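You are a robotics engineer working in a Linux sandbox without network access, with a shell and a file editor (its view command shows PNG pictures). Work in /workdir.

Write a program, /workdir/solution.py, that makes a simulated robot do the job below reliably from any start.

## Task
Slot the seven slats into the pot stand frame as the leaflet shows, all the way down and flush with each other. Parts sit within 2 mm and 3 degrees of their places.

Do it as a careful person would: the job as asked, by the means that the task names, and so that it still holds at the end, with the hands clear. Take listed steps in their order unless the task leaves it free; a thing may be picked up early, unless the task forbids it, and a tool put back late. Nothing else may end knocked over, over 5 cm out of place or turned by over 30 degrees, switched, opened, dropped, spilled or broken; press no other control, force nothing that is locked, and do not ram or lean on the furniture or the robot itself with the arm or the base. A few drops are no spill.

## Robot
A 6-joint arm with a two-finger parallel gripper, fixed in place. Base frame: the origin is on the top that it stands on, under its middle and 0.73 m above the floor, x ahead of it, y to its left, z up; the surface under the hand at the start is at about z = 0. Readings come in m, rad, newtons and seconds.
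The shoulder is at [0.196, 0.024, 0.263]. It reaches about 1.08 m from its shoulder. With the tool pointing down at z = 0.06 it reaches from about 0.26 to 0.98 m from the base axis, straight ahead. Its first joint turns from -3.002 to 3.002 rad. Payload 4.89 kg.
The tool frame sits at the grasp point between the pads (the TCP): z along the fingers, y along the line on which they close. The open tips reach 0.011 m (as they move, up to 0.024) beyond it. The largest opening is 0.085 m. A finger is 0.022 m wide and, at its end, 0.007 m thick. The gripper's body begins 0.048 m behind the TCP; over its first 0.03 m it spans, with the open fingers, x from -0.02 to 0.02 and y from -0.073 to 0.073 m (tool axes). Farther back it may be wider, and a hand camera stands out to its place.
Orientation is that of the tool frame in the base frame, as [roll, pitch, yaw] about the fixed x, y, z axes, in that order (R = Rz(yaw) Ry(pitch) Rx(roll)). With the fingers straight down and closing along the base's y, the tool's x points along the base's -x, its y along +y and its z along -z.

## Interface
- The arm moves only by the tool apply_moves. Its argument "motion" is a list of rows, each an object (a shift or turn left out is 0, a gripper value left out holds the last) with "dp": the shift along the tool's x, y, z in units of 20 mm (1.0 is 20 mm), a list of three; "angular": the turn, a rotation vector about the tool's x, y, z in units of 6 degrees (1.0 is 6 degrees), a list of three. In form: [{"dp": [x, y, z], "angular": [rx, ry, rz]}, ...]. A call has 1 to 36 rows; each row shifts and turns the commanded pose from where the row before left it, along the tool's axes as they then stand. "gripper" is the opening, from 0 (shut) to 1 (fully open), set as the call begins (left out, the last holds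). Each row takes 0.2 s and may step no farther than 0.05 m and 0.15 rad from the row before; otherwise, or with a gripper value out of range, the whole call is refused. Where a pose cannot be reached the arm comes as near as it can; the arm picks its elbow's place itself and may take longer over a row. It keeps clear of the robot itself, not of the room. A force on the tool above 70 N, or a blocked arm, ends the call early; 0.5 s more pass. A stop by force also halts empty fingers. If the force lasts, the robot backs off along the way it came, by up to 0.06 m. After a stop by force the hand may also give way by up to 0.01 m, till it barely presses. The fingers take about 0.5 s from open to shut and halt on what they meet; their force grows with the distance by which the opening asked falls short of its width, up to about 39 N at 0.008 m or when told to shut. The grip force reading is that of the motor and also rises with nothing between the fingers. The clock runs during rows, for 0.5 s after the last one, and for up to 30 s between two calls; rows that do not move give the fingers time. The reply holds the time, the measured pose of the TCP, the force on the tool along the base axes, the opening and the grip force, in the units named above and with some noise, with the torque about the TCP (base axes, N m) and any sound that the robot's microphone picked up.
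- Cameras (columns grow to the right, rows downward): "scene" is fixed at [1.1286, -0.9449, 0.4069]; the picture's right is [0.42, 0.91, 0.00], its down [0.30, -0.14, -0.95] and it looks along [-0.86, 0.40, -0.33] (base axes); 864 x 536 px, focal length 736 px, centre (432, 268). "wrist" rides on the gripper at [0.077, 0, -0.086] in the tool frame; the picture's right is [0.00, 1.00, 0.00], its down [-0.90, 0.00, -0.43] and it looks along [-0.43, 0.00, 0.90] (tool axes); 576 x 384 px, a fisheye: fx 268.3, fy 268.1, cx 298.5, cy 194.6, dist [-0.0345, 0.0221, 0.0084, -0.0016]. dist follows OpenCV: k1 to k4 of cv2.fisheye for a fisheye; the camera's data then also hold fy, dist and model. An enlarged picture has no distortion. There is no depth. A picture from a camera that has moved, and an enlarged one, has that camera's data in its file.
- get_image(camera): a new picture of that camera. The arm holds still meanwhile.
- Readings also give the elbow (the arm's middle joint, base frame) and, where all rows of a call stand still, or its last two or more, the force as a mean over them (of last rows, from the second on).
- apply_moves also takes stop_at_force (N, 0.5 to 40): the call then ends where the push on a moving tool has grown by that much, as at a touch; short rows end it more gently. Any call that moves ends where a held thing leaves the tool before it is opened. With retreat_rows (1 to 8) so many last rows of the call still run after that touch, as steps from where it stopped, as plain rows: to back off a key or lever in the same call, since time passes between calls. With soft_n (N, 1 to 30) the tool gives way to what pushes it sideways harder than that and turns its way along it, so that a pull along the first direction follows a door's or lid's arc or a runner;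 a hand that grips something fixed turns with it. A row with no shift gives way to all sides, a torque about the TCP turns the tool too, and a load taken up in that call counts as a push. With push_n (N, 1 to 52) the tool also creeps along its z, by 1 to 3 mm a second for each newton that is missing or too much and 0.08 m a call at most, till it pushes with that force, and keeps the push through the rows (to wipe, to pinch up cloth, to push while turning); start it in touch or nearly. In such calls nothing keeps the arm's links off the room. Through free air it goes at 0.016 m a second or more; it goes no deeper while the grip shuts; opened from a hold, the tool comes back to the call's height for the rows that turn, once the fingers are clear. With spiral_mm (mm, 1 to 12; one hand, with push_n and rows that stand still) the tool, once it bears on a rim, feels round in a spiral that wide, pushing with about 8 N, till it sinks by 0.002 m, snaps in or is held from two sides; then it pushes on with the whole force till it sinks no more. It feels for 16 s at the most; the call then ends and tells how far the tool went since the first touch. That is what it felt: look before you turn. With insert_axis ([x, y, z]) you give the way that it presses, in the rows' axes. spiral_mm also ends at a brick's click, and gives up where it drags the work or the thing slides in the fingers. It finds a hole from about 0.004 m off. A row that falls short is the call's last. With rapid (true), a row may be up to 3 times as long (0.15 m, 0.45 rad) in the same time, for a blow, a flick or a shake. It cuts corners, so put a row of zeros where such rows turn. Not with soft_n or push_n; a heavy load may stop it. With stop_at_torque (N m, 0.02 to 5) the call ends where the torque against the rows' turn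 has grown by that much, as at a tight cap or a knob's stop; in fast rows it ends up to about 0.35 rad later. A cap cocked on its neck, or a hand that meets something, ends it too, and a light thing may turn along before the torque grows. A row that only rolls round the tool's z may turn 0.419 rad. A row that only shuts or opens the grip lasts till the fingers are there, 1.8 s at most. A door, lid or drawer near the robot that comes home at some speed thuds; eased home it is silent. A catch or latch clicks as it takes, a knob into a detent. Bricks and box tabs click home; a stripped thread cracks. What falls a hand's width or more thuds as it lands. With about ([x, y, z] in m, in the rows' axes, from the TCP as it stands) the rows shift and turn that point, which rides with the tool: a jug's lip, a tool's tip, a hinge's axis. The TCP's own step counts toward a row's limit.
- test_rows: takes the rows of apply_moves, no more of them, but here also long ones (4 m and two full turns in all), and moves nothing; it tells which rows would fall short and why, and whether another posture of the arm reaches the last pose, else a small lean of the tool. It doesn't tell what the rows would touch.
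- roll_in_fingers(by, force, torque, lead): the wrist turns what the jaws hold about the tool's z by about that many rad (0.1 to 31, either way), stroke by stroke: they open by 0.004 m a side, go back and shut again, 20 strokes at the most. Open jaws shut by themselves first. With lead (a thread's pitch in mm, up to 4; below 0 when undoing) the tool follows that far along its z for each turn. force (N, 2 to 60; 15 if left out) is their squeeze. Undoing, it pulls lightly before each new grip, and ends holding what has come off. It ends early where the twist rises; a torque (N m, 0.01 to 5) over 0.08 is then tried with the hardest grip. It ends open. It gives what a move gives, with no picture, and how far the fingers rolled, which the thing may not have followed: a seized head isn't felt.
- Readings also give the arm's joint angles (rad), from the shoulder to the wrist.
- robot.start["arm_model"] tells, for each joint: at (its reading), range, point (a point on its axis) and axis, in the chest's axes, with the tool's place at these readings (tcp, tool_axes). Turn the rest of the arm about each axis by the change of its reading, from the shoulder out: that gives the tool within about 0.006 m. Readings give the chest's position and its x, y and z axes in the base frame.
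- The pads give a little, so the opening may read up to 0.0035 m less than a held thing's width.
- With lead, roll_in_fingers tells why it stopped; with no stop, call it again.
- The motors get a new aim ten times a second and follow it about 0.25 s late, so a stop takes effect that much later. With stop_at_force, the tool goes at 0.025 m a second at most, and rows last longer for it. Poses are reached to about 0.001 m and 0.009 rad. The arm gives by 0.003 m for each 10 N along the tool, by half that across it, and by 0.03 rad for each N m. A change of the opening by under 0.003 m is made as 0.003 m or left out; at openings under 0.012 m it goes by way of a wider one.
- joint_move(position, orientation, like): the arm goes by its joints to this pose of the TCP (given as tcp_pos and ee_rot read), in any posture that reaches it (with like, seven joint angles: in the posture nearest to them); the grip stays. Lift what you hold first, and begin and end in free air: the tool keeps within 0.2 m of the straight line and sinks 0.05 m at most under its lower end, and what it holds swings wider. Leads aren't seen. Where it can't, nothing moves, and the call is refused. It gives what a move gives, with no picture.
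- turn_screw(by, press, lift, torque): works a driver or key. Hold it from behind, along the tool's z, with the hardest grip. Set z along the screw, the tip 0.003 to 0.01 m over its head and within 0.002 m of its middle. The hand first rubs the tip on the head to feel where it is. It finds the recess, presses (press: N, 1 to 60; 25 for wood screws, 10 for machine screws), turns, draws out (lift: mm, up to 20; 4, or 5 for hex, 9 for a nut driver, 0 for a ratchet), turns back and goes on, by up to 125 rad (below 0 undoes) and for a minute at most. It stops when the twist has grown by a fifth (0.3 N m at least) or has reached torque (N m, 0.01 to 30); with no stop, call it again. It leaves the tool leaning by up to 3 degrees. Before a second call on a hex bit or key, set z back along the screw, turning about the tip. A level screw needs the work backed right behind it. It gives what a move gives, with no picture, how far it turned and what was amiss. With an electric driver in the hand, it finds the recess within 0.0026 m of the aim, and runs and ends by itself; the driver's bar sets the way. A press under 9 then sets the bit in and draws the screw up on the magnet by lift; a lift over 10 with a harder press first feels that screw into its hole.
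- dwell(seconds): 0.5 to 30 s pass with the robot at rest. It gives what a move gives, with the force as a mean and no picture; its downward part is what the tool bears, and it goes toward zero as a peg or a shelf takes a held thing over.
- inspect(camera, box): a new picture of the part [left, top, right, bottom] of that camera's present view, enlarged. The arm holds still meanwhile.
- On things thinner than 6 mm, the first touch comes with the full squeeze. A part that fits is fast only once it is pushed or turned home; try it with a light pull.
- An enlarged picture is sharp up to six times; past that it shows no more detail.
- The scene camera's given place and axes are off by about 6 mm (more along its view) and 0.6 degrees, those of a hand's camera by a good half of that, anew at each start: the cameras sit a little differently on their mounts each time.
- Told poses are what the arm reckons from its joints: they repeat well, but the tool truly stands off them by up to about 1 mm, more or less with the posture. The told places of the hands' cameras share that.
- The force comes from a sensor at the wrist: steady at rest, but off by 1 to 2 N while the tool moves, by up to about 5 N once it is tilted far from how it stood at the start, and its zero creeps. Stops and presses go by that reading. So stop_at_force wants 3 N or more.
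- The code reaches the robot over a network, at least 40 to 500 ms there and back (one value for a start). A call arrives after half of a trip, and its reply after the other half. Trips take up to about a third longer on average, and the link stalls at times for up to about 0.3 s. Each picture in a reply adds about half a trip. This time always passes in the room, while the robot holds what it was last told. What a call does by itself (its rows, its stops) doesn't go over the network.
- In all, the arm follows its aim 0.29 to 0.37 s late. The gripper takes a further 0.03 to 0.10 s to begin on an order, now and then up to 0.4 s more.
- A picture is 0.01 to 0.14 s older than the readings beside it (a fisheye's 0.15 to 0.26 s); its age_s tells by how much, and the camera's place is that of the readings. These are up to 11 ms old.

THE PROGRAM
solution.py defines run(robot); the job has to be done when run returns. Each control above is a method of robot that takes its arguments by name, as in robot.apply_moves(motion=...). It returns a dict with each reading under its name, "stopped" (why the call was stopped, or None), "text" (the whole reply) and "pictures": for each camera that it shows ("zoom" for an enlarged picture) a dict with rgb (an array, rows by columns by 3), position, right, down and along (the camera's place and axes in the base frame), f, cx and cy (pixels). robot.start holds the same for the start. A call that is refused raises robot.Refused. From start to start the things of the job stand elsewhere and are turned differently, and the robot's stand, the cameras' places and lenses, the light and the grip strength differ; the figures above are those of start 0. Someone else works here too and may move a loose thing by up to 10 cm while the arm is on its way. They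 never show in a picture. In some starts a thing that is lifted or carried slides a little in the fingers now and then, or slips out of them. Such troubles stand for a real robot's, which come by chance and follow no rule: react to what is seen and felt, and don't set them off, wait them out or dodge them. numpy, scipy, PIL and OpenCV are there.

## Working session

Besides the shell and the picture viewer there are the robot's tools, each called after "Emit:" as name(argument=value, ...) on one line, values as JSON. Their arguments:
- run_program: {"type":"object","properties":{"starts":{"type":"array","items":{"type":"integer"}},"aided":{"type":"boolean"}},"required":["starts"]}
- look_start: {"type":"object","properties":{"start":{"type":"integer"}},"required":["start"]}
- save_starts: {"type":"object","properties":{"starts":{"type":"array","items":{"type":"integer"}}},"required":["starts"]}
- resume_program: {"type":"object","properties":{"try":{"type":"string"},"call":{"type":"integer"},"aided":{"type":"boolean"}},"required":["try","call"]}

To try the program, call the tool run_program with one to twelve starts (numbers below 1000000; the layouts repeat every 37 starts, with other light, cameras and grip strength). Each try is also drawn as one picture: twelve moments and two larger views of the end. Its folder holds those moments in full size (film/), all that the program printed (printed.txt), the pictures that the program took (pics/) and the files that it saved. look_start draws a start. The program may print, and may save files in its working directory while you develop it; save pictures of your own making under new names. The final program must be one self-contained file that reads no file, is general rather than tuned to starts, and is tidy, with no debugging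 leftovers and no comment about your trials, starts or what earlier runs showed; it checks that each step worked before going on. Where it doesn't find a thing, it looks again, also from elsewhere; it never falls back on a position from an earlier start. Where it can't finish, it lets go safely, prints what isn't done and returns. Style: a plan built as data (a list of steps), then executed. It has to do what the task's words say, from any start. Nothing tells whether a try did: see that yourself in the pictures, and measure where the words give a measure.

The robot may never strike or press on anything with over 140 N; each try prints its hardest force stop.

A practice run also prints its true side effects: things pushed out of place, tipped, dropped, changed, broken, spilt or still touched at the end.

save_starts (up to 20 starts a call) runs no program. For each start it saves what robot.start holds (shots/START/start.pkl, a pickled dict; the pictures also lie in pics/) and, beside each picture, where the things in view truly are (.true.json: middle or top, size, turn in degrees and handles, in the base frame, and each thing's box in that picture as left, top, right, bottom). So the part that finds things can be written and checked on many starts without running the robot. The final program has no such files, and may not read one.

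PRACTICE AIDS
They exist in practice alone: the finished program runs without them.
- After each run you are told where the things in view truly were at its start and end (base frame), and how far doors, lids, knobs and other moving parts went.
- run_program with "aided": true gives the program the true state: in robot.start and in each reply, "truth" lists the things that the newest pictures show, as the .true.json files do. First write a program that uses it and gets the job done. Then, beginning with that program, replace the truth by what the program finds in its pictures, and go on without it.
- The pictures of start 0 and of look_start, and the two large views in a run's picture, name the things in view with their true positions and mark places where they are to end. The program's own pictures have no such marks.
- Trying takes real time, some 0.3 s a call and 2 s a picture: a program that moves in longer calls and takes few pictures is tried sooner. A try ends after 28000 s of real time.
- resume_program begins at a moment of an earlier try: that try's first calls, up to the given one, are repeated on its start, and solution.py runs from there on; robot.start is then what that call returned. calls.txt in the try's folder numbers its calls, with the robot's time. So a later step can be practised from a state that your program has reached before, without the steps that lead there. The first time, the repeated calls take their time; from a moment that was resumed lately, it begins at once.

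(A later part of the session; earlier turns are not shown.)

```bash
cd /workdir && grep -h -B3 "SLIP" runs/039_*/log.txt runs/040_start12[4]/log.txt runs/040_start13*/log.txt runs/041_*/log.txt runs/023_start12/log.txt runs/025_start5/log.txt runs/020_start26/log.txt| grep "SLIP\|close_on" | cut -c1-170; echo; sed -n 88,98p runs/041_start141/log.txt | cut -c1-220;  sed -n 148,158p runs/041_start141/log.txt | cut -c1-220; sed -n 200,210p runs/041_start141/log.txt | cut -c1-220; sed -n 161,171p runs/041_start143/log.txt | cut -c1-220;  sed -n 221,231p runs/041_start143/log.txt | cut -c1-220
```

```text
  #49 96.5 close_on z=31.9 lean=7 err  F [-0.3, -0.5, 1.0] M [0.09, -0.07, 0.02] w 12.0  
  #50 SLIP rise pick [ 527.   -829.6    72.2   173.43    2.29   47.1 ] stopped in row 3: the held thing left the tool; the commanded pose is now the measured one
  #296 711.3 close_on z=36.7 lean=0 err  F [-0.5, 0.4, 1.5] M [-0.05, -0.1, -0.02] w 12.0  
  #297 SLIP rise pick [ 380.9  -494.9    76.5   179.98   -0.11  142.72] stopped in row 3: the held thing left the tool; the commanded pose is now the measured one
  #50 95.7 close_on z=32.4 lean=13 err  F [-0.4, 0.5, 1.9] M [0.04, -0.11, 0.03] w 12.3  
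  #51 SLIP rise pick [ 545.   -846.4    72.    167.3     3.38   44.  ] None
  #186 SLIP go bring [ 364.3  -596.7    75.9   179.91    0.23  154.41] stopped in row 6: the held thing left the tool; the commanded pose is now the measured one
  #145 SLIP go bring [ 367.   -465.9    77.1   179.91    0.    121.98] stopped in row 7: the held thing left the tool; the commanded pose is now the measured one
  #50 99.6 close_on z=32.4 lean=10 err  F [0.1, -0.7, 1.9] M [0.03, -0.12, -0.09] w 12.0  
  #51 SLIP rise pick [ 421.6  -891.8    71.5   171.03    4.01   44.06] stopped in row 3: the held thing left the tool; the commanded pose is now the measured one
  #78 185.8 close_on z=31.3 lean=14 err  F [0.9, 0.2, -0.3] M [0.0, 0.1, -0.04] w 12.3  
  #79 SLIP rise pick [ 423.   -906.7    71.1   167.82    7.22   51.28] stopped in row 3: the held thing left the tool; the commanded pose is now the measured one
  #195 SLIP go bring [ 426.4  -733.6    75.7  -179.79    0.92   53.51] stopped in row 17: the held thing left the tool; the commanded pose is now the measured one
  #95 191.3 close_on z=36.6 lean=0 err  F [-0.8, 0.4, -0.4] M [-0.08, -0.13, 0.01] w 12.0  
  #96 SLIP rise pick [ 135.4  -587.4    76.5  -179.74    0.06  103.99] stopped in row 3: the held thing left the tool; the commanded pose is now the measured one
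  #198 497.8 close_on z=27.8 lean=0 err  F [-0.8, 0.1, 0.7] M [-0.02, -0.11, 0.01] w 20.0  
  #199 SLIP rise pick [ 147.7  -697.6    67.9  -179.97   -0.11   53.46] stopped in row 3: the held thing left the tool; the commanded pose is now the measured one
  #214 450.6 close_on z=36.8 lean=0 err  F [0.5, -0.1, -0.3] M [0.01, 0.06, 0.03] w 12.1  
  #216 SLIP go travel [ 178.   -564.7    76.5  -179.79    0.06   47.38] stopped in row 6: the held thing left the tool; the commanded pose is now the measured one
  #278 590.4 close_on z=37.2 lean=0 err  F [0.4, -0.3, 0.0] M [0.04, 0.04, 0.02] w 12.1  
  #279 SLIP rise pick [ 416.   -378.5    77.   -179.97    0.11  133.33] stopped in row 3: the held thing left the tool; the commanded pose is now the measured one
  #324 SLIP go travel [ 245.5  -588.3    76.3  -179.91    0.11   47.61] stopped in row 10: the held thing left the tool; the commanded pose is now the measured one

= -> look_closely [ 423.84 -895.04   10.      0.      0.     44.68]
= grasp_points Seat(size='long', colour='pale', offset=0.036000000000000004) [ 423.84 -895.04   10.      0.      0.     44.68] 
= -> grasp_points [  0. -36.  36. -71.  71.]
= pick Seat(size='long', colour='pale', offset=0.036000000000000004) [ 423.84 -895.04   10.      0.      0.     44.68] 0.0 
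  #47 95.9 pick z=56.6 lean=10 err [-0.01  0.14 -0.03 -0.22 -0.06 -0.06] F [-0.1, 0.2, 0.7] M [-0.02, 0.01, 0.01] w 22.4  
  view 14 pick g
    fit pick long pale sup 0.94 [1.   1.   0.99 1.  ] n 206 at [ 423.52 -895.38   10.03    0.      0.     44.81] chg [-0.47 -0.03  0.03  0.    0.    0.13]
  #49 98.4 pick z=32.0 lean=10 err [-0.87 -0.25 -0.12 -0.33 -0.11  0.01] F [0.3, 0.4, 0.5] M [-0.05, 0.05, -0.01] w 22.4  
  #50 99.6 close_on z=32.4 lean=10 err  F [0.1, -0.7, 1.9] M [0.03, -0.12, -0.09] w 12.0  
  #51 SLIP rise pick [ 421.6  -891.8    71.5   171.03    4.01   44.06] stopped in row 3: the held thing left the tool; the commanded pose is now the measured one
>> slot in the first long pale slat: the slat slipped out of the fingers
= -> look_closely [ 442.44 -913.93    6.     90.      0.     48.47]
= grasp_points Seat(size='long', colour='pale', offset=0.036000000000000004) [ 442.44 -913.93    6.     90.      0.     48.47] 
= -> grasp_points [  0. -36.  36.  71. -71.]
= pick Seat(size='long', colour='pale', offset=0.036000000000000004) [ 442.44 -913.93    6.     90.      0.     48.47] 0.0 
  #77 154.1 pick z=55.6 lean=16 err [ 0.93  0.47  0.31 -0.24 -0.02 -0.08] F [0.1, 0.6, 0.0] M [-0.08, 0.02, -0.02] w 32.4  
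  view 23 pick g
    fit pick long pale sup 0.97 [1.   1.   1.   0.98] n 197 at [ 442.5  -913.36    6.01   90.      0.     48.61] chg [ 0.46  0.01 -0.33  0.    0.14 -0.  ]
  #79 156.5 pick z=31.6 lean=16 err [ 0.16  0.53  0.66 -0.09 -0.27 -0.07] F [-0.3, 0.7, -0.3] M [-0.11, -0.03, 0.0] w 32.4  
  #80 157.7 close_on z=35.3 lean=16 err  F [-0.4, 1.3, 5.3] M [-0.06, -0.06, 0.0] w 0.0  
  #81 159.4 close_on z=35.3 lean=16 err  F [0.0, 0.7, 0.3] M [-0.09, 0.01, 0.0] w 10.0  
>> slot in the first long pale slat: the fingers missed the slat
= -> look_closely [ 452.55 -923.01    6.     90.      0.     46.65]
= grasp_points Seat(size='long', colour='pale', offset=0.036000000000000004) [ 452.55 -923.01    6.     90.      0.     46.65] 
= -> grasp_points [  0. -36.  36. -71.  71.]
= pick Seat(size='long', colour='pale', offset=0.036000000000000004) [ 452.55 -923.01    6.     90.      0.     46.65] 0.0 
  #107 212.8 pick z=55.6 lean=19 err [ 0.31  0.69  1.07 -0.28 -0.18 -0.26] F [0.2, 1.0, 0.3] M [-0.12, 0.05, -0.03] w 32.4  
  view 32 pick g
    fit pick long pale sup 0.83 [1.   1.   0.97 0.52] n 167 at [ 452.54 -923.21    6.08   90.      0.     46.78] chg [-0.15  0.08  0.12 -0.    0.13  0.  ]
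  #109 215.0 pick z=32.5 lean=19 err [ 0.53  0.14  1.14 -0.4   0.16 -0.29] F [-0.5, 0.8, -0.3] M [-0.13, -0.07, 0.02] w 32.4  
  #110 216.4 close_on z=32.9 lean=19 err  F [-0.4, 1.1, 0.2] M [-0.15, -0.03, -0.01] w 0.0  
  #111 217.6 close_on z=32.9 lean=19 err  F [-0.5, 1.1, 0.8] M [-0.13, -0.05, -0.01] w 10.0  
>> slot in the first long pale slat: the fingers missed the slat
= -> look_closely [ 425.86 -910.29   10.      0.      0.     52.8 ]
= grasp_points Seat(size='long', colour='pale', offset=-0.036000000000000004) [ 425.86 -910.29   10.      0.      0.     52.8 ] 
= -> grasp_points [  0. -36.  36. -71.  71.]
= pick Seat(size='long', colour='pale', offset=-0.036000000000000004) [ 425.86 -910.29   10.      0.      0.     52.8 ] 0.0 
  #75 181.3 pick z=55.4 lean=14 err [-0.25 -1.13  0.24  0.1   0.17 -0.  ] F [0.2, -1.1, -0.5] M [0.13, 0.02, -0.01] w 23.1  
  view 19 pick g
    fit pick long pale sup 0.96 [1.   1.   0.98 1.  ] n 172 at [ 425.53 -910.89   10.18    0.      0.     52.91] chg [-0.67 -0.09  0.18  0.    0.    0.11]
  #77 184.4 pick z=31.2 lean=14 err [-1.08 -0.95  0.79  0.08 -0.06  0.07] F [0.6, 0.1, -0.9] M [-0.04, 0.07, -0.02] w 23.1  
  #78 185.8 close_on z=31.3 lean=14 err  F [0.9, 0.2, -0.3] M [0.0, 0.1, -0.04] w 12.3  
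  #79 SLIP rise pick [ 423.   -906.7    71.1   167.82    7.22   51.28] stopped in row 3: the held thing left the tool; the commanded pose is now the measured one
>> slot in the second long pale slat: the slat slipped out of the fingers
= -> look_closely [ 444.5  -925.31    6.     90.      0.     52.09]
= grasp_points Seat(size='long', colour='pale', offset=-0.036000000000000004) [ 444.5  -925.31    6.     90.      0.     52.09] 
= -> grasp_points [  0. -36.  36. -71.  71.]
= pick Seat(size='long', colour='pale', offset=-0.036000000000000004) [ 444.5  -925.31    6.     90.      0.     52.09] 0.0 
  #105 248.5 pick z=56.2 lean=19 err [ 0.62  0.05  0.17 -0.22 -0.04  0.02] F [0.9, -0.3, -0.8] M [0.02, 0.12, -0.04] w 32.1  
  view 28 pick g
    fit pick long pale sup 0.98 [1. 1. 1. 1.] n 170 at [ 444.62 -925.61    6.55   90.      0.     52.07] chg [-0.16  0.55  0.28  0.   -0.02  0.  ]
  #107 251.8 pick z=32.1 lean=19 err [ 1.37 -0.18  0.69  0.06  0.11 -0.05] F [0.1, 0.0, -0.8] M [-0.03, 0.0, -0.01] w 32.1  
  #108 253.3 close_on z=35.9 lean=19 err  F [-1.0, 0.8, 4.6] M [0.06, -0.11, 0.02] w 0.0  
  #109 255.2 close_on z=35.8 lean=19 err  F [0.2, -0.3, -1.3] M [0.0, 0.01, -0.01] w 9.9  
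>> slot in the second long pale slat: the fingers missed the slat
```

```bash
cd /workdir && grep -h "close_on" runs/030_*/log.txt runs/039_*/log.txt runs/040_*/log.txt runs/041_*/log.txt | awk '{print $5, $(NF)}' | sort | uniq -c | sort -k2.6n | awk '{printf "%s:%s:%s  ", $2,$3,$1} END {print ""}'; cat p1_geometry.py | sed -n 1,175p
```

```text
lean=0:20.0:1  lean=1:12.2:1  lean=12:12.0:1  lean=12:12.3:1  lean=12:20.3:1  lean=13:12.0:1  lean=13:12.3:1  lean=13:12.4:1  lean=13:12.5:1  lean=14:12.5:1  lean=16:0.0:1  lean=16:10.0:1  lean=19:10.0:1  lean=19:9.9:1  lean=2:12.1:1  lean=2:12.2:1  lean=22:0.0:1  lean=22:9.9:1  lean=25:0.0:1  lean=25:12.0:1  lean=25:12.4:1  lean=25:9.9:1  lean=26:12.0:1  lean=28:0.0:1  lean=28:9.9:1  lean=31:0.0:1  lean=31:9.9:1  lean=34:0.0:1  lean=34:9.9:1  lean=36:0.0:1  lean=36:9.9:1  lean=38:0.0:1  lean=38:9.9:1  lean=4:11.9:1  lean=41:0.0:1  lean=41:9.9:1  lean=6:11.9:1  lean=8:12.0:1  lean=9:12.5:1  lean=10:12.0:2  lean=14:12.4:2  lean=19:0.0:2  lean=3:12.0:2  lean=6:12.0:2  lean=9:12.0:2  lean=1:12.0:3  lean=14:12.3:3  lean=45:12.0:3  lean=0:19.9:4  lean=45:19.9:4  lean=7:12.0:4  lean=45:20.0:5  lean=0:12.1:20  lean=0:12.2:26  lean=0:11.9:37  lean=0:12.0:202  
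"""Assemble the lattice pot stand: seven half-lapped slats go into a pocketed frame."""
import contextlib
import itertools
from collections import namedtuple

import cv2
import numpy as np
from scipy.spatial.transform import Rotation

MM = 0.001
DEG = np.pi / 180

# ------------------------------------------------------------------ the parts
# A part's own axes lie at its middle: x along its length, z up as it sits in the stand.

PITCH = 36 * MM
NOTCH = 13 * MM
HEIGHT = 20 * MM
THICK = 12 * MM
POCKET_FLOOR = 8 * MM
FRAME_OUTER = np.array([188, 152]) * MM
FRAME_INNER = np.array([148, 112]) * MM
POCKET_REACH = 8 * MM
LENGTH = {"long": 163 * MM, "short": 127 * MM}
NOTCHES = {"long": PITCH * np.array([-1.5, -0.5, 0.5, 1.5]), "short": PITCH * np.array([-1, 0, 1])}
NOTCH_SIDE = {"long": 1, "short": -1}
SIGNS = np.array(list(itertools.product((-1, 1), repeat=3)))


def block(low, high, chamfer=0.0, bevel=0.0):
    """Corners of a box, chamfered in its x-z profile and bevelled along its y faces."""
    low, high = np.array(low, float), np.array(high, float)
    cuts = {(chamfer, bevel, 0), (0, bevel, chamfer), (chamfer, 0, bevel), (bevel, 0, chamfer)}
    return np.vstack([(low + high) / 2 + SIGNS * ((high - low) / 2 - cut) for cut in sorted(cuts)])


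def spans_between(notches, half_length):
    """The stretches of a bar that its notches leave standing."""
    marks = [-half_length, *np.add.outer(notches, [-NOTCH / 2, NOTCH / 2]).ravel(), half_length]
    return list(zip(marks[::2], marks[1::2]))


def slat_solids(size):
    """A slat as convex pieces: its teeth and the back that joins them."""
    half, y, z = LENGTH[size] / 2, THICK / 2, HEIGHT / 2
    teeth = [block((a, -y, -z), (b, y, z), 1.2 * MM, 0.45 * MM)
             for a, b in spans_between(NOTCHES[size], half)]
    low, high = sorted((0, -NOTCH_SIDE[size] * z))
    return teeth + [block((5 * MM - half, -y, low), (half - 5 * MM, y, high), 0, 0.45 * MM)]


def frame_solids():
    """The frame as its four walls."""
    (ox, oy), (ix, iy), z = FRAME_OUTER / 2, FRAME_INNER / 2, HEIGHT / 2
    walls = [((ix, -oy, -z), (ox, oy, z)), ((-ox, -oy, -z), (-ix, oy, z)),
             ((-ox, iy, -z), (ox, oy, z)), ((-ox, -oy, -z), (ox, -iy, z))]
    return [block(low, high, 0.6 * MM, 0.6 * MM) for low, high in walls]


SOLIDS = {"long": slat_solids("long"), "short": slat_solids("short"), "frame": frame_solids()}


# ------------------------------------------------------------------ poses (4 x 4)

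def make_pose(position=(0, 0, 0), rotation=(0, 0, 0)):
    """A pose from a position and a rotation, given as a matrix or a rotation vector."""
    rotation = np.asarray(rotation, float)
    pose = np.eye(4)
    pose[:3, :3] = rotation if rotation.ndim == 2 else Rotation.from_rotvec(rotation).as_matrix()
    pose[:3, 3] = position
    return pose


def level_pose(x, y, z, yaw):
    return make_pose((x, y, z), (0, 0, yaw))


HALF_TURN = level_pose(0, 0, 0, np.pi)
FLIP = make_pose(rotation=(np.pi, 0, 0))


def inverse(pose):
    return np.linalg.inv(pose)


def carry(pose, points):
    return np.asarray(points) @ pose[:3, :3].T + pose[:3, 3]


def raised(pose, by):
    return make_pose((0, 0, by)) @ pose


def at_height(pose, z):
    return raised(pose, z - pose[2, 3])


def moved_to(pose, position):
    return make_pose(position, pose[:3, :3])


def yaw_of(pose):
    return np.arctan2(pose[1, 0], pose[0, 0])


def wrap(angle, period=2 * np.pi):
    return (angle + period / 2) % period - period / 2


def turn_of(pose):
    return Rotation.from_matrix(pose[:3, :3]).as_rotvec()


def nudged(pose, change):
    """The pose shifted and turned along its own axes."""
    return pose @ make_pose(change[:3], change[3:6])


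def close(a, b, shift, turn):
    """Whether two poses differ by less than that shift and turn."""
    change = inverse(a) @ b
    return np.linalg.norm(change[:3, 3]) < shift and np.linalg.norm(turn_of(change)) < turn


def distance(a, b):
    """Level distance between two poses."""
    return float(np.linalg.norm(a[:2, 3] - b[:2, 3]))


def placed_solids(shape, pose):
    return [carry(pose, solid) for solid in SOLIDS[shape]]


def same_way(part, other):
    """The part's pose, turned end for end if need be, to point as the other pose does."""
    return part if part[:3, 0] @ other[:3, 0] > 0 else part @ HALF_TURN


def four_ways(slat):
    """The slat's pose rolled onto each of its four faces."""
    return [slat @ make_pose(rotation=(quarters * np.pi / 2, 0, 0)) for quarters in range(4)]


def as_it_lies(slat):
    """The slat's pose with z through whichever face is uppermost."""
    return max(four_ways(slat), key=lambda pose: pose[2, 2])


def on_its_side(slat):
    return abs(slat[2, 1]) > abs(slat[2, 2])


def cross_section(slat):
    """The slat's width and height as it lies."""
    return (HEIGHT, THICK) if on_its_side(slat) else (THICK, HEIGHT)


def on_table(slat):
    """The level pose on the table that is under the given one and points the same way."""
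    return level_pose(*slat[:2, 3], cross_section(slat)[1] / 2, yaw_of(slat))


def at_rest(slat):
    """The slat's measured pose, laid flat on the table unless something can be propping it up."""
    lying, flat = as_it_lies(slat), on_table(slat)
    if abs(slat[2, 0]) < 3 * DEG and close(lying, flat, 5 * MM, 20 * DEG):
        return flat @ inverse(lying) @ slat
    return slat


def stands_upright(slat):
    """Whether the slat stands on the table as it is to sit in the frame."""
    return close(slat, on_table(slat), 4 * MM, 8 * DEG)
```

```bash
cd /workdir && sed -n 211,236p runs/041_start141/log.txt | cut -c1-240; cat t20.py
```

```text
  #112 219.7 rise z=109.0 lean=19 err [ 0.67  0.85  1.24 -0.4   0.05 -0.32] F [-0.2, 0.5, -0.2] M [-0.08, -0.02, -0.01] w 10.0  
  #113 222.4 withdraw z=109.4 lean=1 err [-0.39  0.95  0.6  -0.49 -0.11 -0.36] F [0.0, -0.4, 0.4] M [0.09, 0.0, 0.0] w 85.2  
  #114 225.1 rise z=238.1 lean=0 err [-0.17  0.49  1.9  -0.38 -0.11 -0.36] F [-0.2, -0.2, 0.5] M [0.02, -0.04, -0.02] w 85.2  
  test every row is in reach
  #116 228.8 spot_frame z=237.8 lean=0 err [-0.49 -0.06  2.2  -0.09 -0.23 -0.11] F [-0.3, 0.4, 0.2] M [-0.04, -0.04, -0.02] w 85.2  
  view 33 spot_frame find_frame
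    fit spot_frame frame brown sup 0.99 [1.   1.   1.   0.98] n 158 at [ 252.01 -720.32    9.5     0.      0.    121.53] chg [ 0.35 -0.17 -0.5   0.    0.    1.53]
  #118 234.4 survey z=238.0 lean=0 err [ 0.67  0.98  2.   -0.09  0.11 -0.17] F [-0.2, 0.2, 0.3] M [-0.03, -0.04, 0.0] w 85.2  
  view 34 survey take_stock
  #120 239.2 survey z=238.1 lean=0 err [-1.17  0.19  1.9  -0.26  0.   -0.05] F [0.1, 0.2, -0.1] M [-0.03, 0.02, 0.0] w 85.2  
  view 35 survey take_stock
  #122 244.1 survey z=238.2 lean=0 err [ 0.33 -1.    1.8   0.09 -0.11 -0.05] F [0.4, 0.5, 0.0] M [-0.07, 0.05, 0.0] w 85.2  
  view 36 survey take_stock
= look_closely Seat(size='long', colour='pale', offset=0.036000000000000004) [ 423.53 -894.9    10.      0.      0.     44.66] {'fallen': True}
  test every row is in reach
  #125 252.4 look_along z=108.3 lean=0 err [ 0.23  1.52  1.7  -0.03 -0.17 -0.54] F [-0.3, 0.5, 0.3] M [-0.07, -0.03, 0.0] w 85.2  
  view 37 look_along look_closely
  #127 253.7 rise z=108.4 lean=0 err [ 0.16  1.59  1.6  -0.03 -0.17 -0.54] F [-0.4, 0.1, 0.3] M [-0.02, -0.04, 0.0] w 85.2  
  test every row is in reach
  #129 255.8 look_along z=108.7 lean=15 err [ 1.08  1.03  1.5  -0.23  0.05 -0.41] F [0.7, 0.7, -0.4] M [-0.12, 0.1, -0.03] w 85.2  
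  view 38 look_along look_closely
    places long pale [(0.31, 403, -1008, 60), (0.26, 457, -934, 44), (0.25, 555, -880, 127), (0.24, 495, -910, 31), (0.23, 413, -992, 56), (0.23, 519, -844, 108)]
    places long pale [(0.35, 551, -866, 132), (0.32, 411, -994, 60), (0.25, 423, -976, 56), (0.25, 533, -904, 100), (0.25, 489, -910, 31), (0.23, 463, -996, 7)]
    places long pale [(0.33, 479, -910, 36), (0.3, 545, -862, 132), (0.24, 411, -992, 63), (0.22, 421, -974, 60), (0.22, 467, -980, 12), (0.22, 525, -886, 103)]
= -> look_closely None
    places long pale [(0.67, 500, -782, 120), (0.48, 464, -932, 39), (0.46, 516, -844, 100), (0.41, 488, -768, 112), (0.31, 486, -924, 28), (0.31, 594, -904, 159)]
from dev import *
ims=[]
for a in sys.argv[1:]:
    run,n,*k=a.split(':'); r=loadrec(run)[int(n)]; v=recview(r)
    fs=[r['fits'][int(i)] for i in k]
    f=[(s,Fit(p,sup,None,[find_edges(v,s,c,p,0,kw.get('hidden',()))])) for s,c,g,aa,kw,p,sup in fs]
    K=float(os.environ.get('K',1.2))
    ims+= [draw(v,f,K),cv2.resize(layers(v),None,fx=K,fy=K)]
mosaic(ims,int(os.environ.get('N',2)))
```

```bash
cd /workdir && cat p2_vision.py
```

```text
# ------------------------------------------------------------------ seeing

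def ramp(value, start, end):
    return np.clip((value - start) / (end - start), 0, 1)


def colour_layers(rgb):
    """How much each pixel looks like the mat, the frame, a red or a pale slat.

    Hues are taken relative to the mat's, which cancels the camera's colour cast. Sheen
    draws all three woods toward white, so the bounds between them fan out from there.
    """
    r, g, b = cv2.split(cv2.GaussianBlur(rgb, (0, 0), 0.8) + 4)
    warm, blue = np.log(r / g), np.log(b / g)
    greenish = (warm < 0) & (blue < 0.03) & (warm + blue < -0.1) & (g > 50)
    mat_warm, mat_blue, mat_level = -0.13, -0.13, 140.0
    if greenish.mean() > 0.02:
        mat_warm, mat_blue = np.median(warm[greenish]), np.median(blue[greenish])
        mat_level = np.median(g[greenish])
    warm, blue, level = warm - mat_warm, blue - mat_blue, g / mat_level
    shade = 0.06 * ramp(level, 1.1, 0.5)
    mat = ramp(warm - shade, 0.10, 0.045) * ramp(warm + blue, 0.19, 0.10) * ramp(warm, -0.35, -0.25)
    pale = (ramp(warm - shade, 0.045, 0.10) * ramp(blue + 1.2 * warm, 0.25, 0.17)
            * ramp(blue, -0.9, -0.7) * ramp(blue, 0.10, 0.04) * ramp(level, 0.15, 0.25))
    red = (ramp(warm - np.minimum(0.43 - 1.55 * blue, 0.68), -0.06, 0.06) * ramp(warm, 0.17, 0.24)
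           * ramp(r / mat_level, 0.2, 0.4) * (1 - pale))
    brown = (1 - mat) * (1 - pale * ramp(level, 0.45, 0.6)) * ramp(warm, 0.9, 0.7) * ramp(level, 1.1, 0.8)
    return {name: layer.astype(np.float32) for name, layer in
            dict(mat=mat, brown=brown, red=red, pale=pale).items()}


def camera_pose(picture):
    axes = np.column_stack([picture["right"], picture["down"], picture["along"]])
    return make_pose(picture["position"], Rotation.from_matrix(axes).as_matrix())


class View:
    """One picture with its camera. Blockers are convex bodies that hide a part of it."""

    def __init__(self, picture, pose, blockers=()):
        self.pose = pose
        self.focal = np.array([picture["f"], picture.get("fy", picture["f"])])
        self.centre = np.array([picture["cx"], picture["cy"]]) - 0.5
        self.fisheye = picture.get("dist")
        self.rgb = np.asarray(picture["rgb"], np.float32)
        self.layers = colour_layers(self.rgb)
        self.clear = 1 - self.cover(blockers)
        if self.fisheye is not None:
            rows, columns = np.indices(self.clear.shape)
            self.clear *= np.hypot(columns - self.centre[0], rows - self.centre[1]) < self.focal[0]

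    def project(self, points, pose=None):
        """Pixels of base-frame points; those behind the camera land outside the picture."""
        local = carry(inverse(self.pose if pose is None else pose), points)
        flat = local[..., :2] / np.maximum(local[..., 2:], 1e-4)
        if self.fisheye is not None:
            radius = np.maximum(np.linalg.norm(flat, axis=-1, keepdims=True), 1e-9)
            angle = np.arctan(radius)
            flat = flat / radius * angle * np.polyval([*self.fisheye[::-1], 1], angle ** 2)
        return np.clip(flat * self.focal + self.centre, -5000, 5000)

    def contains(self, pixels, margin=0):
        size = np.array(self.rgb.shape[1::-1]) - 1
        return np.all((pixels >= margin) & (pixels <= size - margin), axis=-1)

    def layer_at(self, name, points):
        return sample(self.layers[name], self.project(points))

    def cover(self, bodies):
        """Mask of the pixels that the convex bodies (base-frame corners) cover."""
        mask = np.zeros(self.rgb.shape[:2], np.float32)
        for body in bodies:
            hull = cv2.convexHull(np.round(self.project(body) * 16).astype(np.int32))
            cv2.fillConvexPoly(mask, hull, 1, shift=4)
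        return mask


def sample(image, pixels):
    """Bilinear values at the pixels; zero outside the picture."""
    pixels = np.asarray(pixels, np.float32)
    grid = pixels if pixels.ndim == 3 else pixels[None]
    values = cv2.remap(image, grid, None, cv2.INTER_LINEAR)
    return values if pixels.ndim == 3 else values[0]


Edges = namedtuple("Edges", "view points normals pixels")


def above_mirroring_faces(points, eye):
    """A wall seen nearly edge-on mirrors the mat, so the frame seems to end at its upper edge."""
    on_wall = np.abs(points[:, :2]) > FRAME_OUTER / 2 - 0.1 * MM
    edge_on = np.abs(eye[:2] - points[:, :2]) < np.tan(4 * DEG) * eye[2]
    mirrored = np.any(on_wall & edge_on, axis=1) & (points[:, 2] < 0)
    return np.where(mirrored[:, None], points * [1, 1, -1], points)


def outline(view, shape, pose, hidden, spacing=4.0):
    """Points of the part's silhouette, in its own axes, with their outward picture normals."""
    points, normals = [np.zeros((0, 3))], [np.zeros((0, 2))]
    for solid in SOLIDS[shape]:
        pixels = view.project(carry(pose, solid))
        hull = cv2.convexHull(pixels.astype(np.float32), returnPoints=False).ravel()
        for a, b in zip(hull, np.roll(hull, -1)):
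            step = pixels[b] - pixels[a]
            length = np.linalg.norm(step)
            count = min(int((length - 2) / spacing), 120)
            if count > 0:
                share = (np.arange(count)[:, None] + 1) / (count + 1)
                points.append(solid[a] + share * (solid[b] - solid[a]))
                normals.append(np.tile([step[1] / length, -step[0] / length], (count, 1)))
    points, normals = np.vstack(points), np.vstack(normals)
    if not len(points):
        return points, normals
    pixels = view.project(carry(pose, points))
    beyond = view.clear * (1 - view.cover(placed_solids(shape, pose) + list(hidden)))
    keep = (view.contains(pixels, 5) & (sample(beyond, pixels + 3 * normals) > 0.7)
            & (sample(view.clear, pixels - 2 * normals) > 0.7))
    if shape == "frame":
        keep &= np.any(np.abs(points[:, :2]) > FRAME_OUTER / 2 - MM, axis=1)
        points = above_mirroring_faces(points, (inverse(pose) @ view.pose)[:3, 3])
    return points[keep], normals[keep]


def find_edges(view, shape, colour, pose, reach, hidden=()):
    """Search across the silhouette, up to reach (m) each way, for where the part ends."""
    points, normals = outline(view, shape, pose, hidden)
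    if not len(points):
        return Edges(view, points, normals, normals)
    depth = np.linalg.norm(pose[:3, 3] - view.pose[:3, 3])
    span = int(max(3, reach * view.focal[0] / depth)) + 4
    offsets = np.arange(-span, span + 0.1, 0.5)
    starts = view.project(carry(pose, points))
    lines = starts[:, None] + offsets[None, :, None] * normals[:, None]
    side = normals[:, None, ::-1] * [1, -1]

    def profile(image):
        return sum(sample(image, lines + k * side) for k in (-1, 0, 1)) / 3

    own = 1 - profile(view.layers["mat"])
    if shape != "frame":
        own = (own + profile(view.layers[colour])) / 2
    drop = np.zeros_like(own)
    drop[:, 6:-6] = (own[:, :-12] + own[:, 3:-9] - own[:, 9:-3] - own[:, 12:]) / 2
    rough = np.argmax(drop * (1 - 0.3 * np.abs(offsets) / span), axis=1)
    rows = np.arange(len(points))
    colours = profile(view.rgb)
    hue = colours - 0.75 * colours.mean(axis=2, keepdims=True)
    slope = np.zeros_like(own)
    slope[:, 1:-1] = np.sum((hue[:, 2:] - hue[:, :-2]) ** 2, axis=2)
    slope *= np.abs(np.arange(len(offsets)) - rough[:, None]) <= 5
    weight = np.maximum(slope - 0.3 * slope.max(axis=1, keepdims=True), 0) + 1e-9
    found = (weight * offsets).sum(axis=1) / weight.sum(axis=1)
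    pixels = starts + found[:, None] * normals
    keep = (drop[rows, rough] > 0.25) & view.contains(pixels, 5)
    return Edges(view, points[keep], normals[keep], pixels[keep])


def edge_errors(edges, pose, camera=None):
    """Pixels by which the model's silhouette lies outside the edges found."""
    pixels = edges.view.project(carry(pose, edges.points), camera)
    return np.sum((pixels - edges.pixels) * edges.normals, axis=1)


def robust_solve(errors, freedom, start, scale):
    """Least squares that discounts errors beyond scale, with priors of width freedom about zero."""
    freedom = np.asarray(freedom, float)
    values = np.array(start, float)
    free = np.flatnonzero(freedom > 0)
    for _ in range(3):
        error = errors(values)
        slopes = np.column_stack([(errors(values + 1e-5 * np.eye(len(values))[k]) - error) / 1e-5
                                  for k in free])
        step = np.zeros(len(free))
        for _ in range(6):
            weight = 1 / (1 + ((error + slopes @ step) / scale) ** 2) / (2 * scale) ** 2
            normal = slopes.T @ (slopes * weight[:, None]) + np.diag(freedom[free] ** -2)
            step = -np.linalg.solve(normal, slopes.T @ (weight * error)
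                                    + values[free] / freedom[free] ** 2)
        values[free] += step
    return values


class Fit(namedtuple("Fit", "pose support sides edges")):
    """A part's pose, with the share of its visible silhouette that agrees with the pictures:
    in all (support) and at its back end, its front end and its two flanks (sides)."""

    @property
    def sound(self):
        return self.sound_in_front and self.sides[0] > 0.3

    @property
    def sound_in_front(self):
        return self.support > 0.55 and min(self.sides[1:]) > 0.3


# How freely a fit may shift a part along, across and up, and turn it about these directions.
ON_TABLE = (20 * MM, 20 * MM, MM, 0, 0, 10 * DEG)
ANYHOW = (20 * MM, 20 * MM, 20 * MM, 3 * DEG, 10 * DEG, 10 * DEG)
IN_HAND = (6 * MM, 0.6 * MM, 1.5 * MM, 0.3 * DEG, 3 * DEG, 0.4 * DEG)
SWELL = 0.3


def side_counts(shape, points):
    """How many of a part's points lie on each of its four sides."""
    end = np.vstack(SOLIDS[shape])[:, 0].max() - 1.3 * MM
    x, y = points[:, :2].T
    return np.bincount(np.where(np.abs(x) > end, x > 0, 2 + (y > 0)), minlength=4)


def points_on_show(view, shape, pose, hidden):
    """The silhouette's points that ought to be found; the frame's are not where a slat lies against it."""
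    points, normals = outline(view, shape, pose, hidden)
    if shape != "frame" or not len(points):
        return points
    pixels = view.project(carry(pose, points))
    slats = view.layers["red"] + view.layers["pale"]
    return points[sample(slats, pixels + 4 * normals) - sample(slats, pixels - 4 * normals) < 0.5]


def fit_part(views, shape, colour, guess, freedom=ON_TABLE, reach=6 * MM, hidden=()):
    """Move the part's model from the guess until its silhouette lies on the pictures' edges.

    Blur may swell the silhouette by a fraction of a pixel, which is solved for as well.
    """
    if on_its_side(guess):
        freedom = np.take(freedom, [0, 2, 1, 3, 5, 4])
    change = np.zeros(7)
    for share, scale in ((1, 3.0), (0.7, 1.5), (0.35, 0.8), (0, 0.5), (0, 0.4)):
        edges = [find_edges(view, shape, colour, nudged(guess, change), reach * share, hidden)
                 for view in views]
        if sum(len(e.points) for e in edges) < 12:
            return Fit(guess, 0.0, np.zeros(4), edges)
        change = robust_solve(
            lambda c: np.concatenate([edge_errors(e, nudged(guess, c)) for e in edges]) + c[6],
            [*freedom, SWELL], change, scale)
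    pose = nudged(guess, change)
    points = np.vstack([e.points for e in edges])
    errors = np.abs(np.concatenate([edge_errors(e, pose) for e in edges]) + change[6])
    visible = sum(side_counts(shape, points_on_show(view, shape, pose, hidden)) for view in views)
    shares = np.where(visible > 2, side_counts(shape, points[errors < 2.6]) / np.maximum(visible, 1), 1)
    return Fit(pose, np.sum(errors < 1.3) / max(visible.sum(), 1), shares, edges)


def top_disagrees(views, size, slat):
    """Whether a standing slat's top is smooth where the pose has its notches, or the other way round."""
    half = LENGTH[size] / 2 - 6 * MM
    line = carry(as_it_lies(slat), np.linspace((-half, 0, HEIGHT / 2), (half, 0, HEIGHT / 2), int(2 * half / MM)))
    steps = []
    for view in views:
        pixels = view.project(line)
        shade, clear = np.log(sample(view.rgb, pixels)[:, 0] + 10), sample(view.clear, pixels) > 0.9
        steps.extend(np.abs(shade[3:] - shade[:-3])[clear[3:] & clear[:-3]])
    if on_its_side(slat) or not steps:
        return False
    return (np.percentile(steps, 88) > 0.15) != (NOTCH_SIDE[size] * slat[2, 2] > 0)


def fit_loose_slat(views, size, colour, place, freedom, hidden):
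    """The best fit of a slat at the place, on whichever face it may lie.

    The first view is the one that shows the notches in the silhouette, so it has a vote of its own.
    """
    def merit(fit):
        first = fit_part(views[:1], size, colour, fit.pose, reach=2 * MM, hidden=hidden)
        return fit.support + first.support - 0.4 * top_disagrees(views, size, fit.pose)

    guesses = [raised(way, (cross_section(way)[1] - HEIGHT) / 2) for way in four_ways(place)]
    return max((fit_part(views, size, colour, guess, freedom, 9 * MM, hidden) for guess in guesses), key=merit)


def fit_mount(views, frame):
    """The hand camera's error on its mount, and the frame's pose, from several views of it."""
    told = [view.pose for view in views]
    values = np.zeros(13)
    freedom = [5 * MM] * 3 + [0.6 * DEG] * 3 + [*ON_TABLE, SWELL]
    for reach, scale in ((10 * MM, 4.0), (5 * MM, 1.5), (2 * MM, 0.6), (0, 0.4)):
        edges = [find_edges(view, "frame", "brown", nudged(frame, values[6:]), reach)
                 for view in views]
        values = robust_solve(
            lambda v: np.concatenate([edge_errors(e, nudged(frame, v[6:]), nudged(camera, v))
                                      for e, camera in zip(edges, told)]) + v[12], freedom, values, scale)
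        for view, camera in zip(views, told):
            view.pose = nudged(camera, values)
    return nudged(np.eye(4), values), nudged(frame, values[6:])


class TopMap:
    """The table around a point as seen from above, carved from one or more views.

    Beside the colours it has a layer for where the views show the known bodies.
    """

    def __init__(self, views, centre, half_width, cell, heights=(2 * MM, 11 * MM), known=()):
        ticks = np.arange(-half_width, half_width, cell)
        x, y = np.meshgrid(centre[0] + ticks, centre[1] + ticks)
        self.origin, self.cell = np.array([x[0, 0], y[0, 0]]), cell
        self.layers = {name: np.zeros(x.shape, np.float32) for name in [*views[0].layers, "known"]}
        self.seen = np.zeros(x.shape, np.float32)
        for view in views:
            pixels = [view.project(np.dstack([x, y, np.full_like(x, z)])) for z in heights]
            seen = np.min([sample(view.clear, p) for p in pixels], axis=0)
            self.seen += seen
            for name, layer in dict(view.layers, known=cv2.dilate(view.cover(known), None)).items():
                merge = np.max if name in ("mat", "known") else np.min
                self.layers[name] += seen * merge([sample(layer, p) for p in pixels], axis=0)
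        for layer in self.layers.values():
            layer /= np.maximum(self.seen, 1)

    def cells(self, points):
        return (np.asarray(points)[..., :2] - self.origin) / self.cell

    def values(self, image, pose, points):
        """The image's values at points given in the level axes of the pose."""
        return sample(image, self.cells(points @ pose[:2, :2].T + pose[:2, 3]))

    def distances(self, mask):
        """How far each cell of the mask lies from its border."""
        return cv2.distanceTransform(np.pad(mask, 1).astype(np.uint8), cv2.DIST_L2, 5)[1:-1, 1:-1] * self.cell

    def search(self, template, count, apart):
        """The best (score, pose) matches of a template, a list of (image, points).

        The score is the product of each image's mean at its points.
        """
        radius = int(max(np.linalg.norm(points, axis=1).max() for _, points in template) / self.cell) + 2
        best = np.zeros(self.seen.shape, np.float32)
        best_yaw = np.zeros_like(best)
        for yaw in np.arange(0, np.pi, 4 * DEG):
            score = np.ones_like(best)
            for image, points in template:
                kernel = np.zeros((2 * radius + 1,) * 2, np.float32)
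                turned = points @ level_pose(0, 0, 0, yaw)[:2, :2].T
                columns, rows = np.round(turned / self.cell).astype(int).T + radius
                np.add.at(kernel, (rows, columns), 1 / len(points))
                score *= cv2.filter2D(image, -1, kernel, borderType=cv2.BORDER_CONSTANT)
            best_yaw[score > best] = yaw
            best = np.maximum(best, score)
        places = []
        for _ in range(count):
            row, column = np.unravel_index(np.argmax(best), best.shape)
            x, y = self.origin + self.cell * np.array([column, row])
            places.append((float(best[row, column]), level_pose(x, y, HEIGHT / 2, best_yaw[row, column])))
            cv2.circle(best, (int(column), int(row)), int(apart / self.cell), 0, -1)
        return places


def patch(x_range, y_range, step=2):
    """Points that fill a rectangle and its mirror images about both axes; ranges in mm."""
    x, y = np.meshgrid(*[np.arange(low, high + 0.1, step) for low, high in (x_range, y_range)])
    points = np.column_stack([x.ravel(), y.ravel()]) * MM
    return np.vstack([points * signs for signs in itertools.product((-1, 1), repeat=2)])


def flanks(half_length, near, far):
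    """Points that fill a strip on either side of the x axis; measures in mm."""
    points = patch((0, half_length), (near, far))
    return points[points[:, 1] < 0], points[points[:, 1] > 0]


def frame_places(top, count=3):
    """Where a dark ring of the frame's size stands on the mat."""
    (ox, oy), (ix, iy) = FRAME_OUTER / 2 / MM, FRAME_INNER / 2 / MM
    walls = np.vstack([patch((0, ox - 4), (iy + 8, oy - 4)), patch((ix + 8, ox - 4), (0, iy + 8))])
    around = np.vstack([patch((0, ox), (oy + 6, oy + 14)), patch((ox + 6, ox + 14), (0, oy))])
    hole = patch((0, ix - 6), (0, iy - 6), 4)
    brown, mat = top.layers["brown"], top.layers["mat"]
    return top.search([(brown, walls), (mat, around), (1 - brown, hole)], count, 0.2)


def slat_places(top, size, colour):
    """Where a bar of the slat's colour and length lies, other than a known one, with other colours around it."""
    half = LENGTH[size] / 2 / MM
    own = top.layers[colour] * (1 - 0.45 * top.layers["known"])
    other = np.maximum(1 - own, top.layers["known"]) * np.where(top.seen > 0.5, 1, 0.6).astype(np.float32)
    template = [(own, patch((0, half - 4), (0, 2))),
                (np.maximum(top.layers["mat"], 0.7 * other), patch((0, half), (17, 19)))]
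    for image, points in ((own, patch((half - 18, half - 4), (0, 2))), (other, patch((half + 5, half + 17), (0, 2)))):
        template += [(image, points[points[:, 0] * side > 0]) for side in (-1, 1)]
    return top.search(template, 6, 18 * MM)


def open_ground(top, frame):
    """Where the map shows the mat, the frame or only narrow things, so that nothing tall stands there."""
    ground = (top.layers["mat"] > 0.6).astype(np.uint8)
    footprint = top.cells(np.vstack(placed_solids("frame", frame)))
    cv2.fillConvexPoly(ground, cv2.convexHull(np.round(footprint).astype(np.int32)), 1)
    kernel = cv2.getStructuringElement(cv2.MORPH_ELLIPSE, (int(44 * MM / top.cell) | 1,) * 2)
    return cv2.morphologyEx(ground, cv2.MORPH_CLOSE, kernel).astype(np.float32)


def bare_mat(top):
    """The largest stretch of mat in the map on which nothing lies."""
    _, labels, stats, _ = cv2.connectedComponentsWithStats((top.layers["mat"] > 0.6).astype(np.uint8))
    return labels == 1 + np.argmax(np.append(stats[1:, cv2.CC_STAT_AREA], 0))
```

```bash
cd /workdir && K=0.9 N=4 python3 t20.py 041_start141:37 041_start141:38 041_start141:34 041_start141:35 2>&1 | tail -3
```

```text
(no output)
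```

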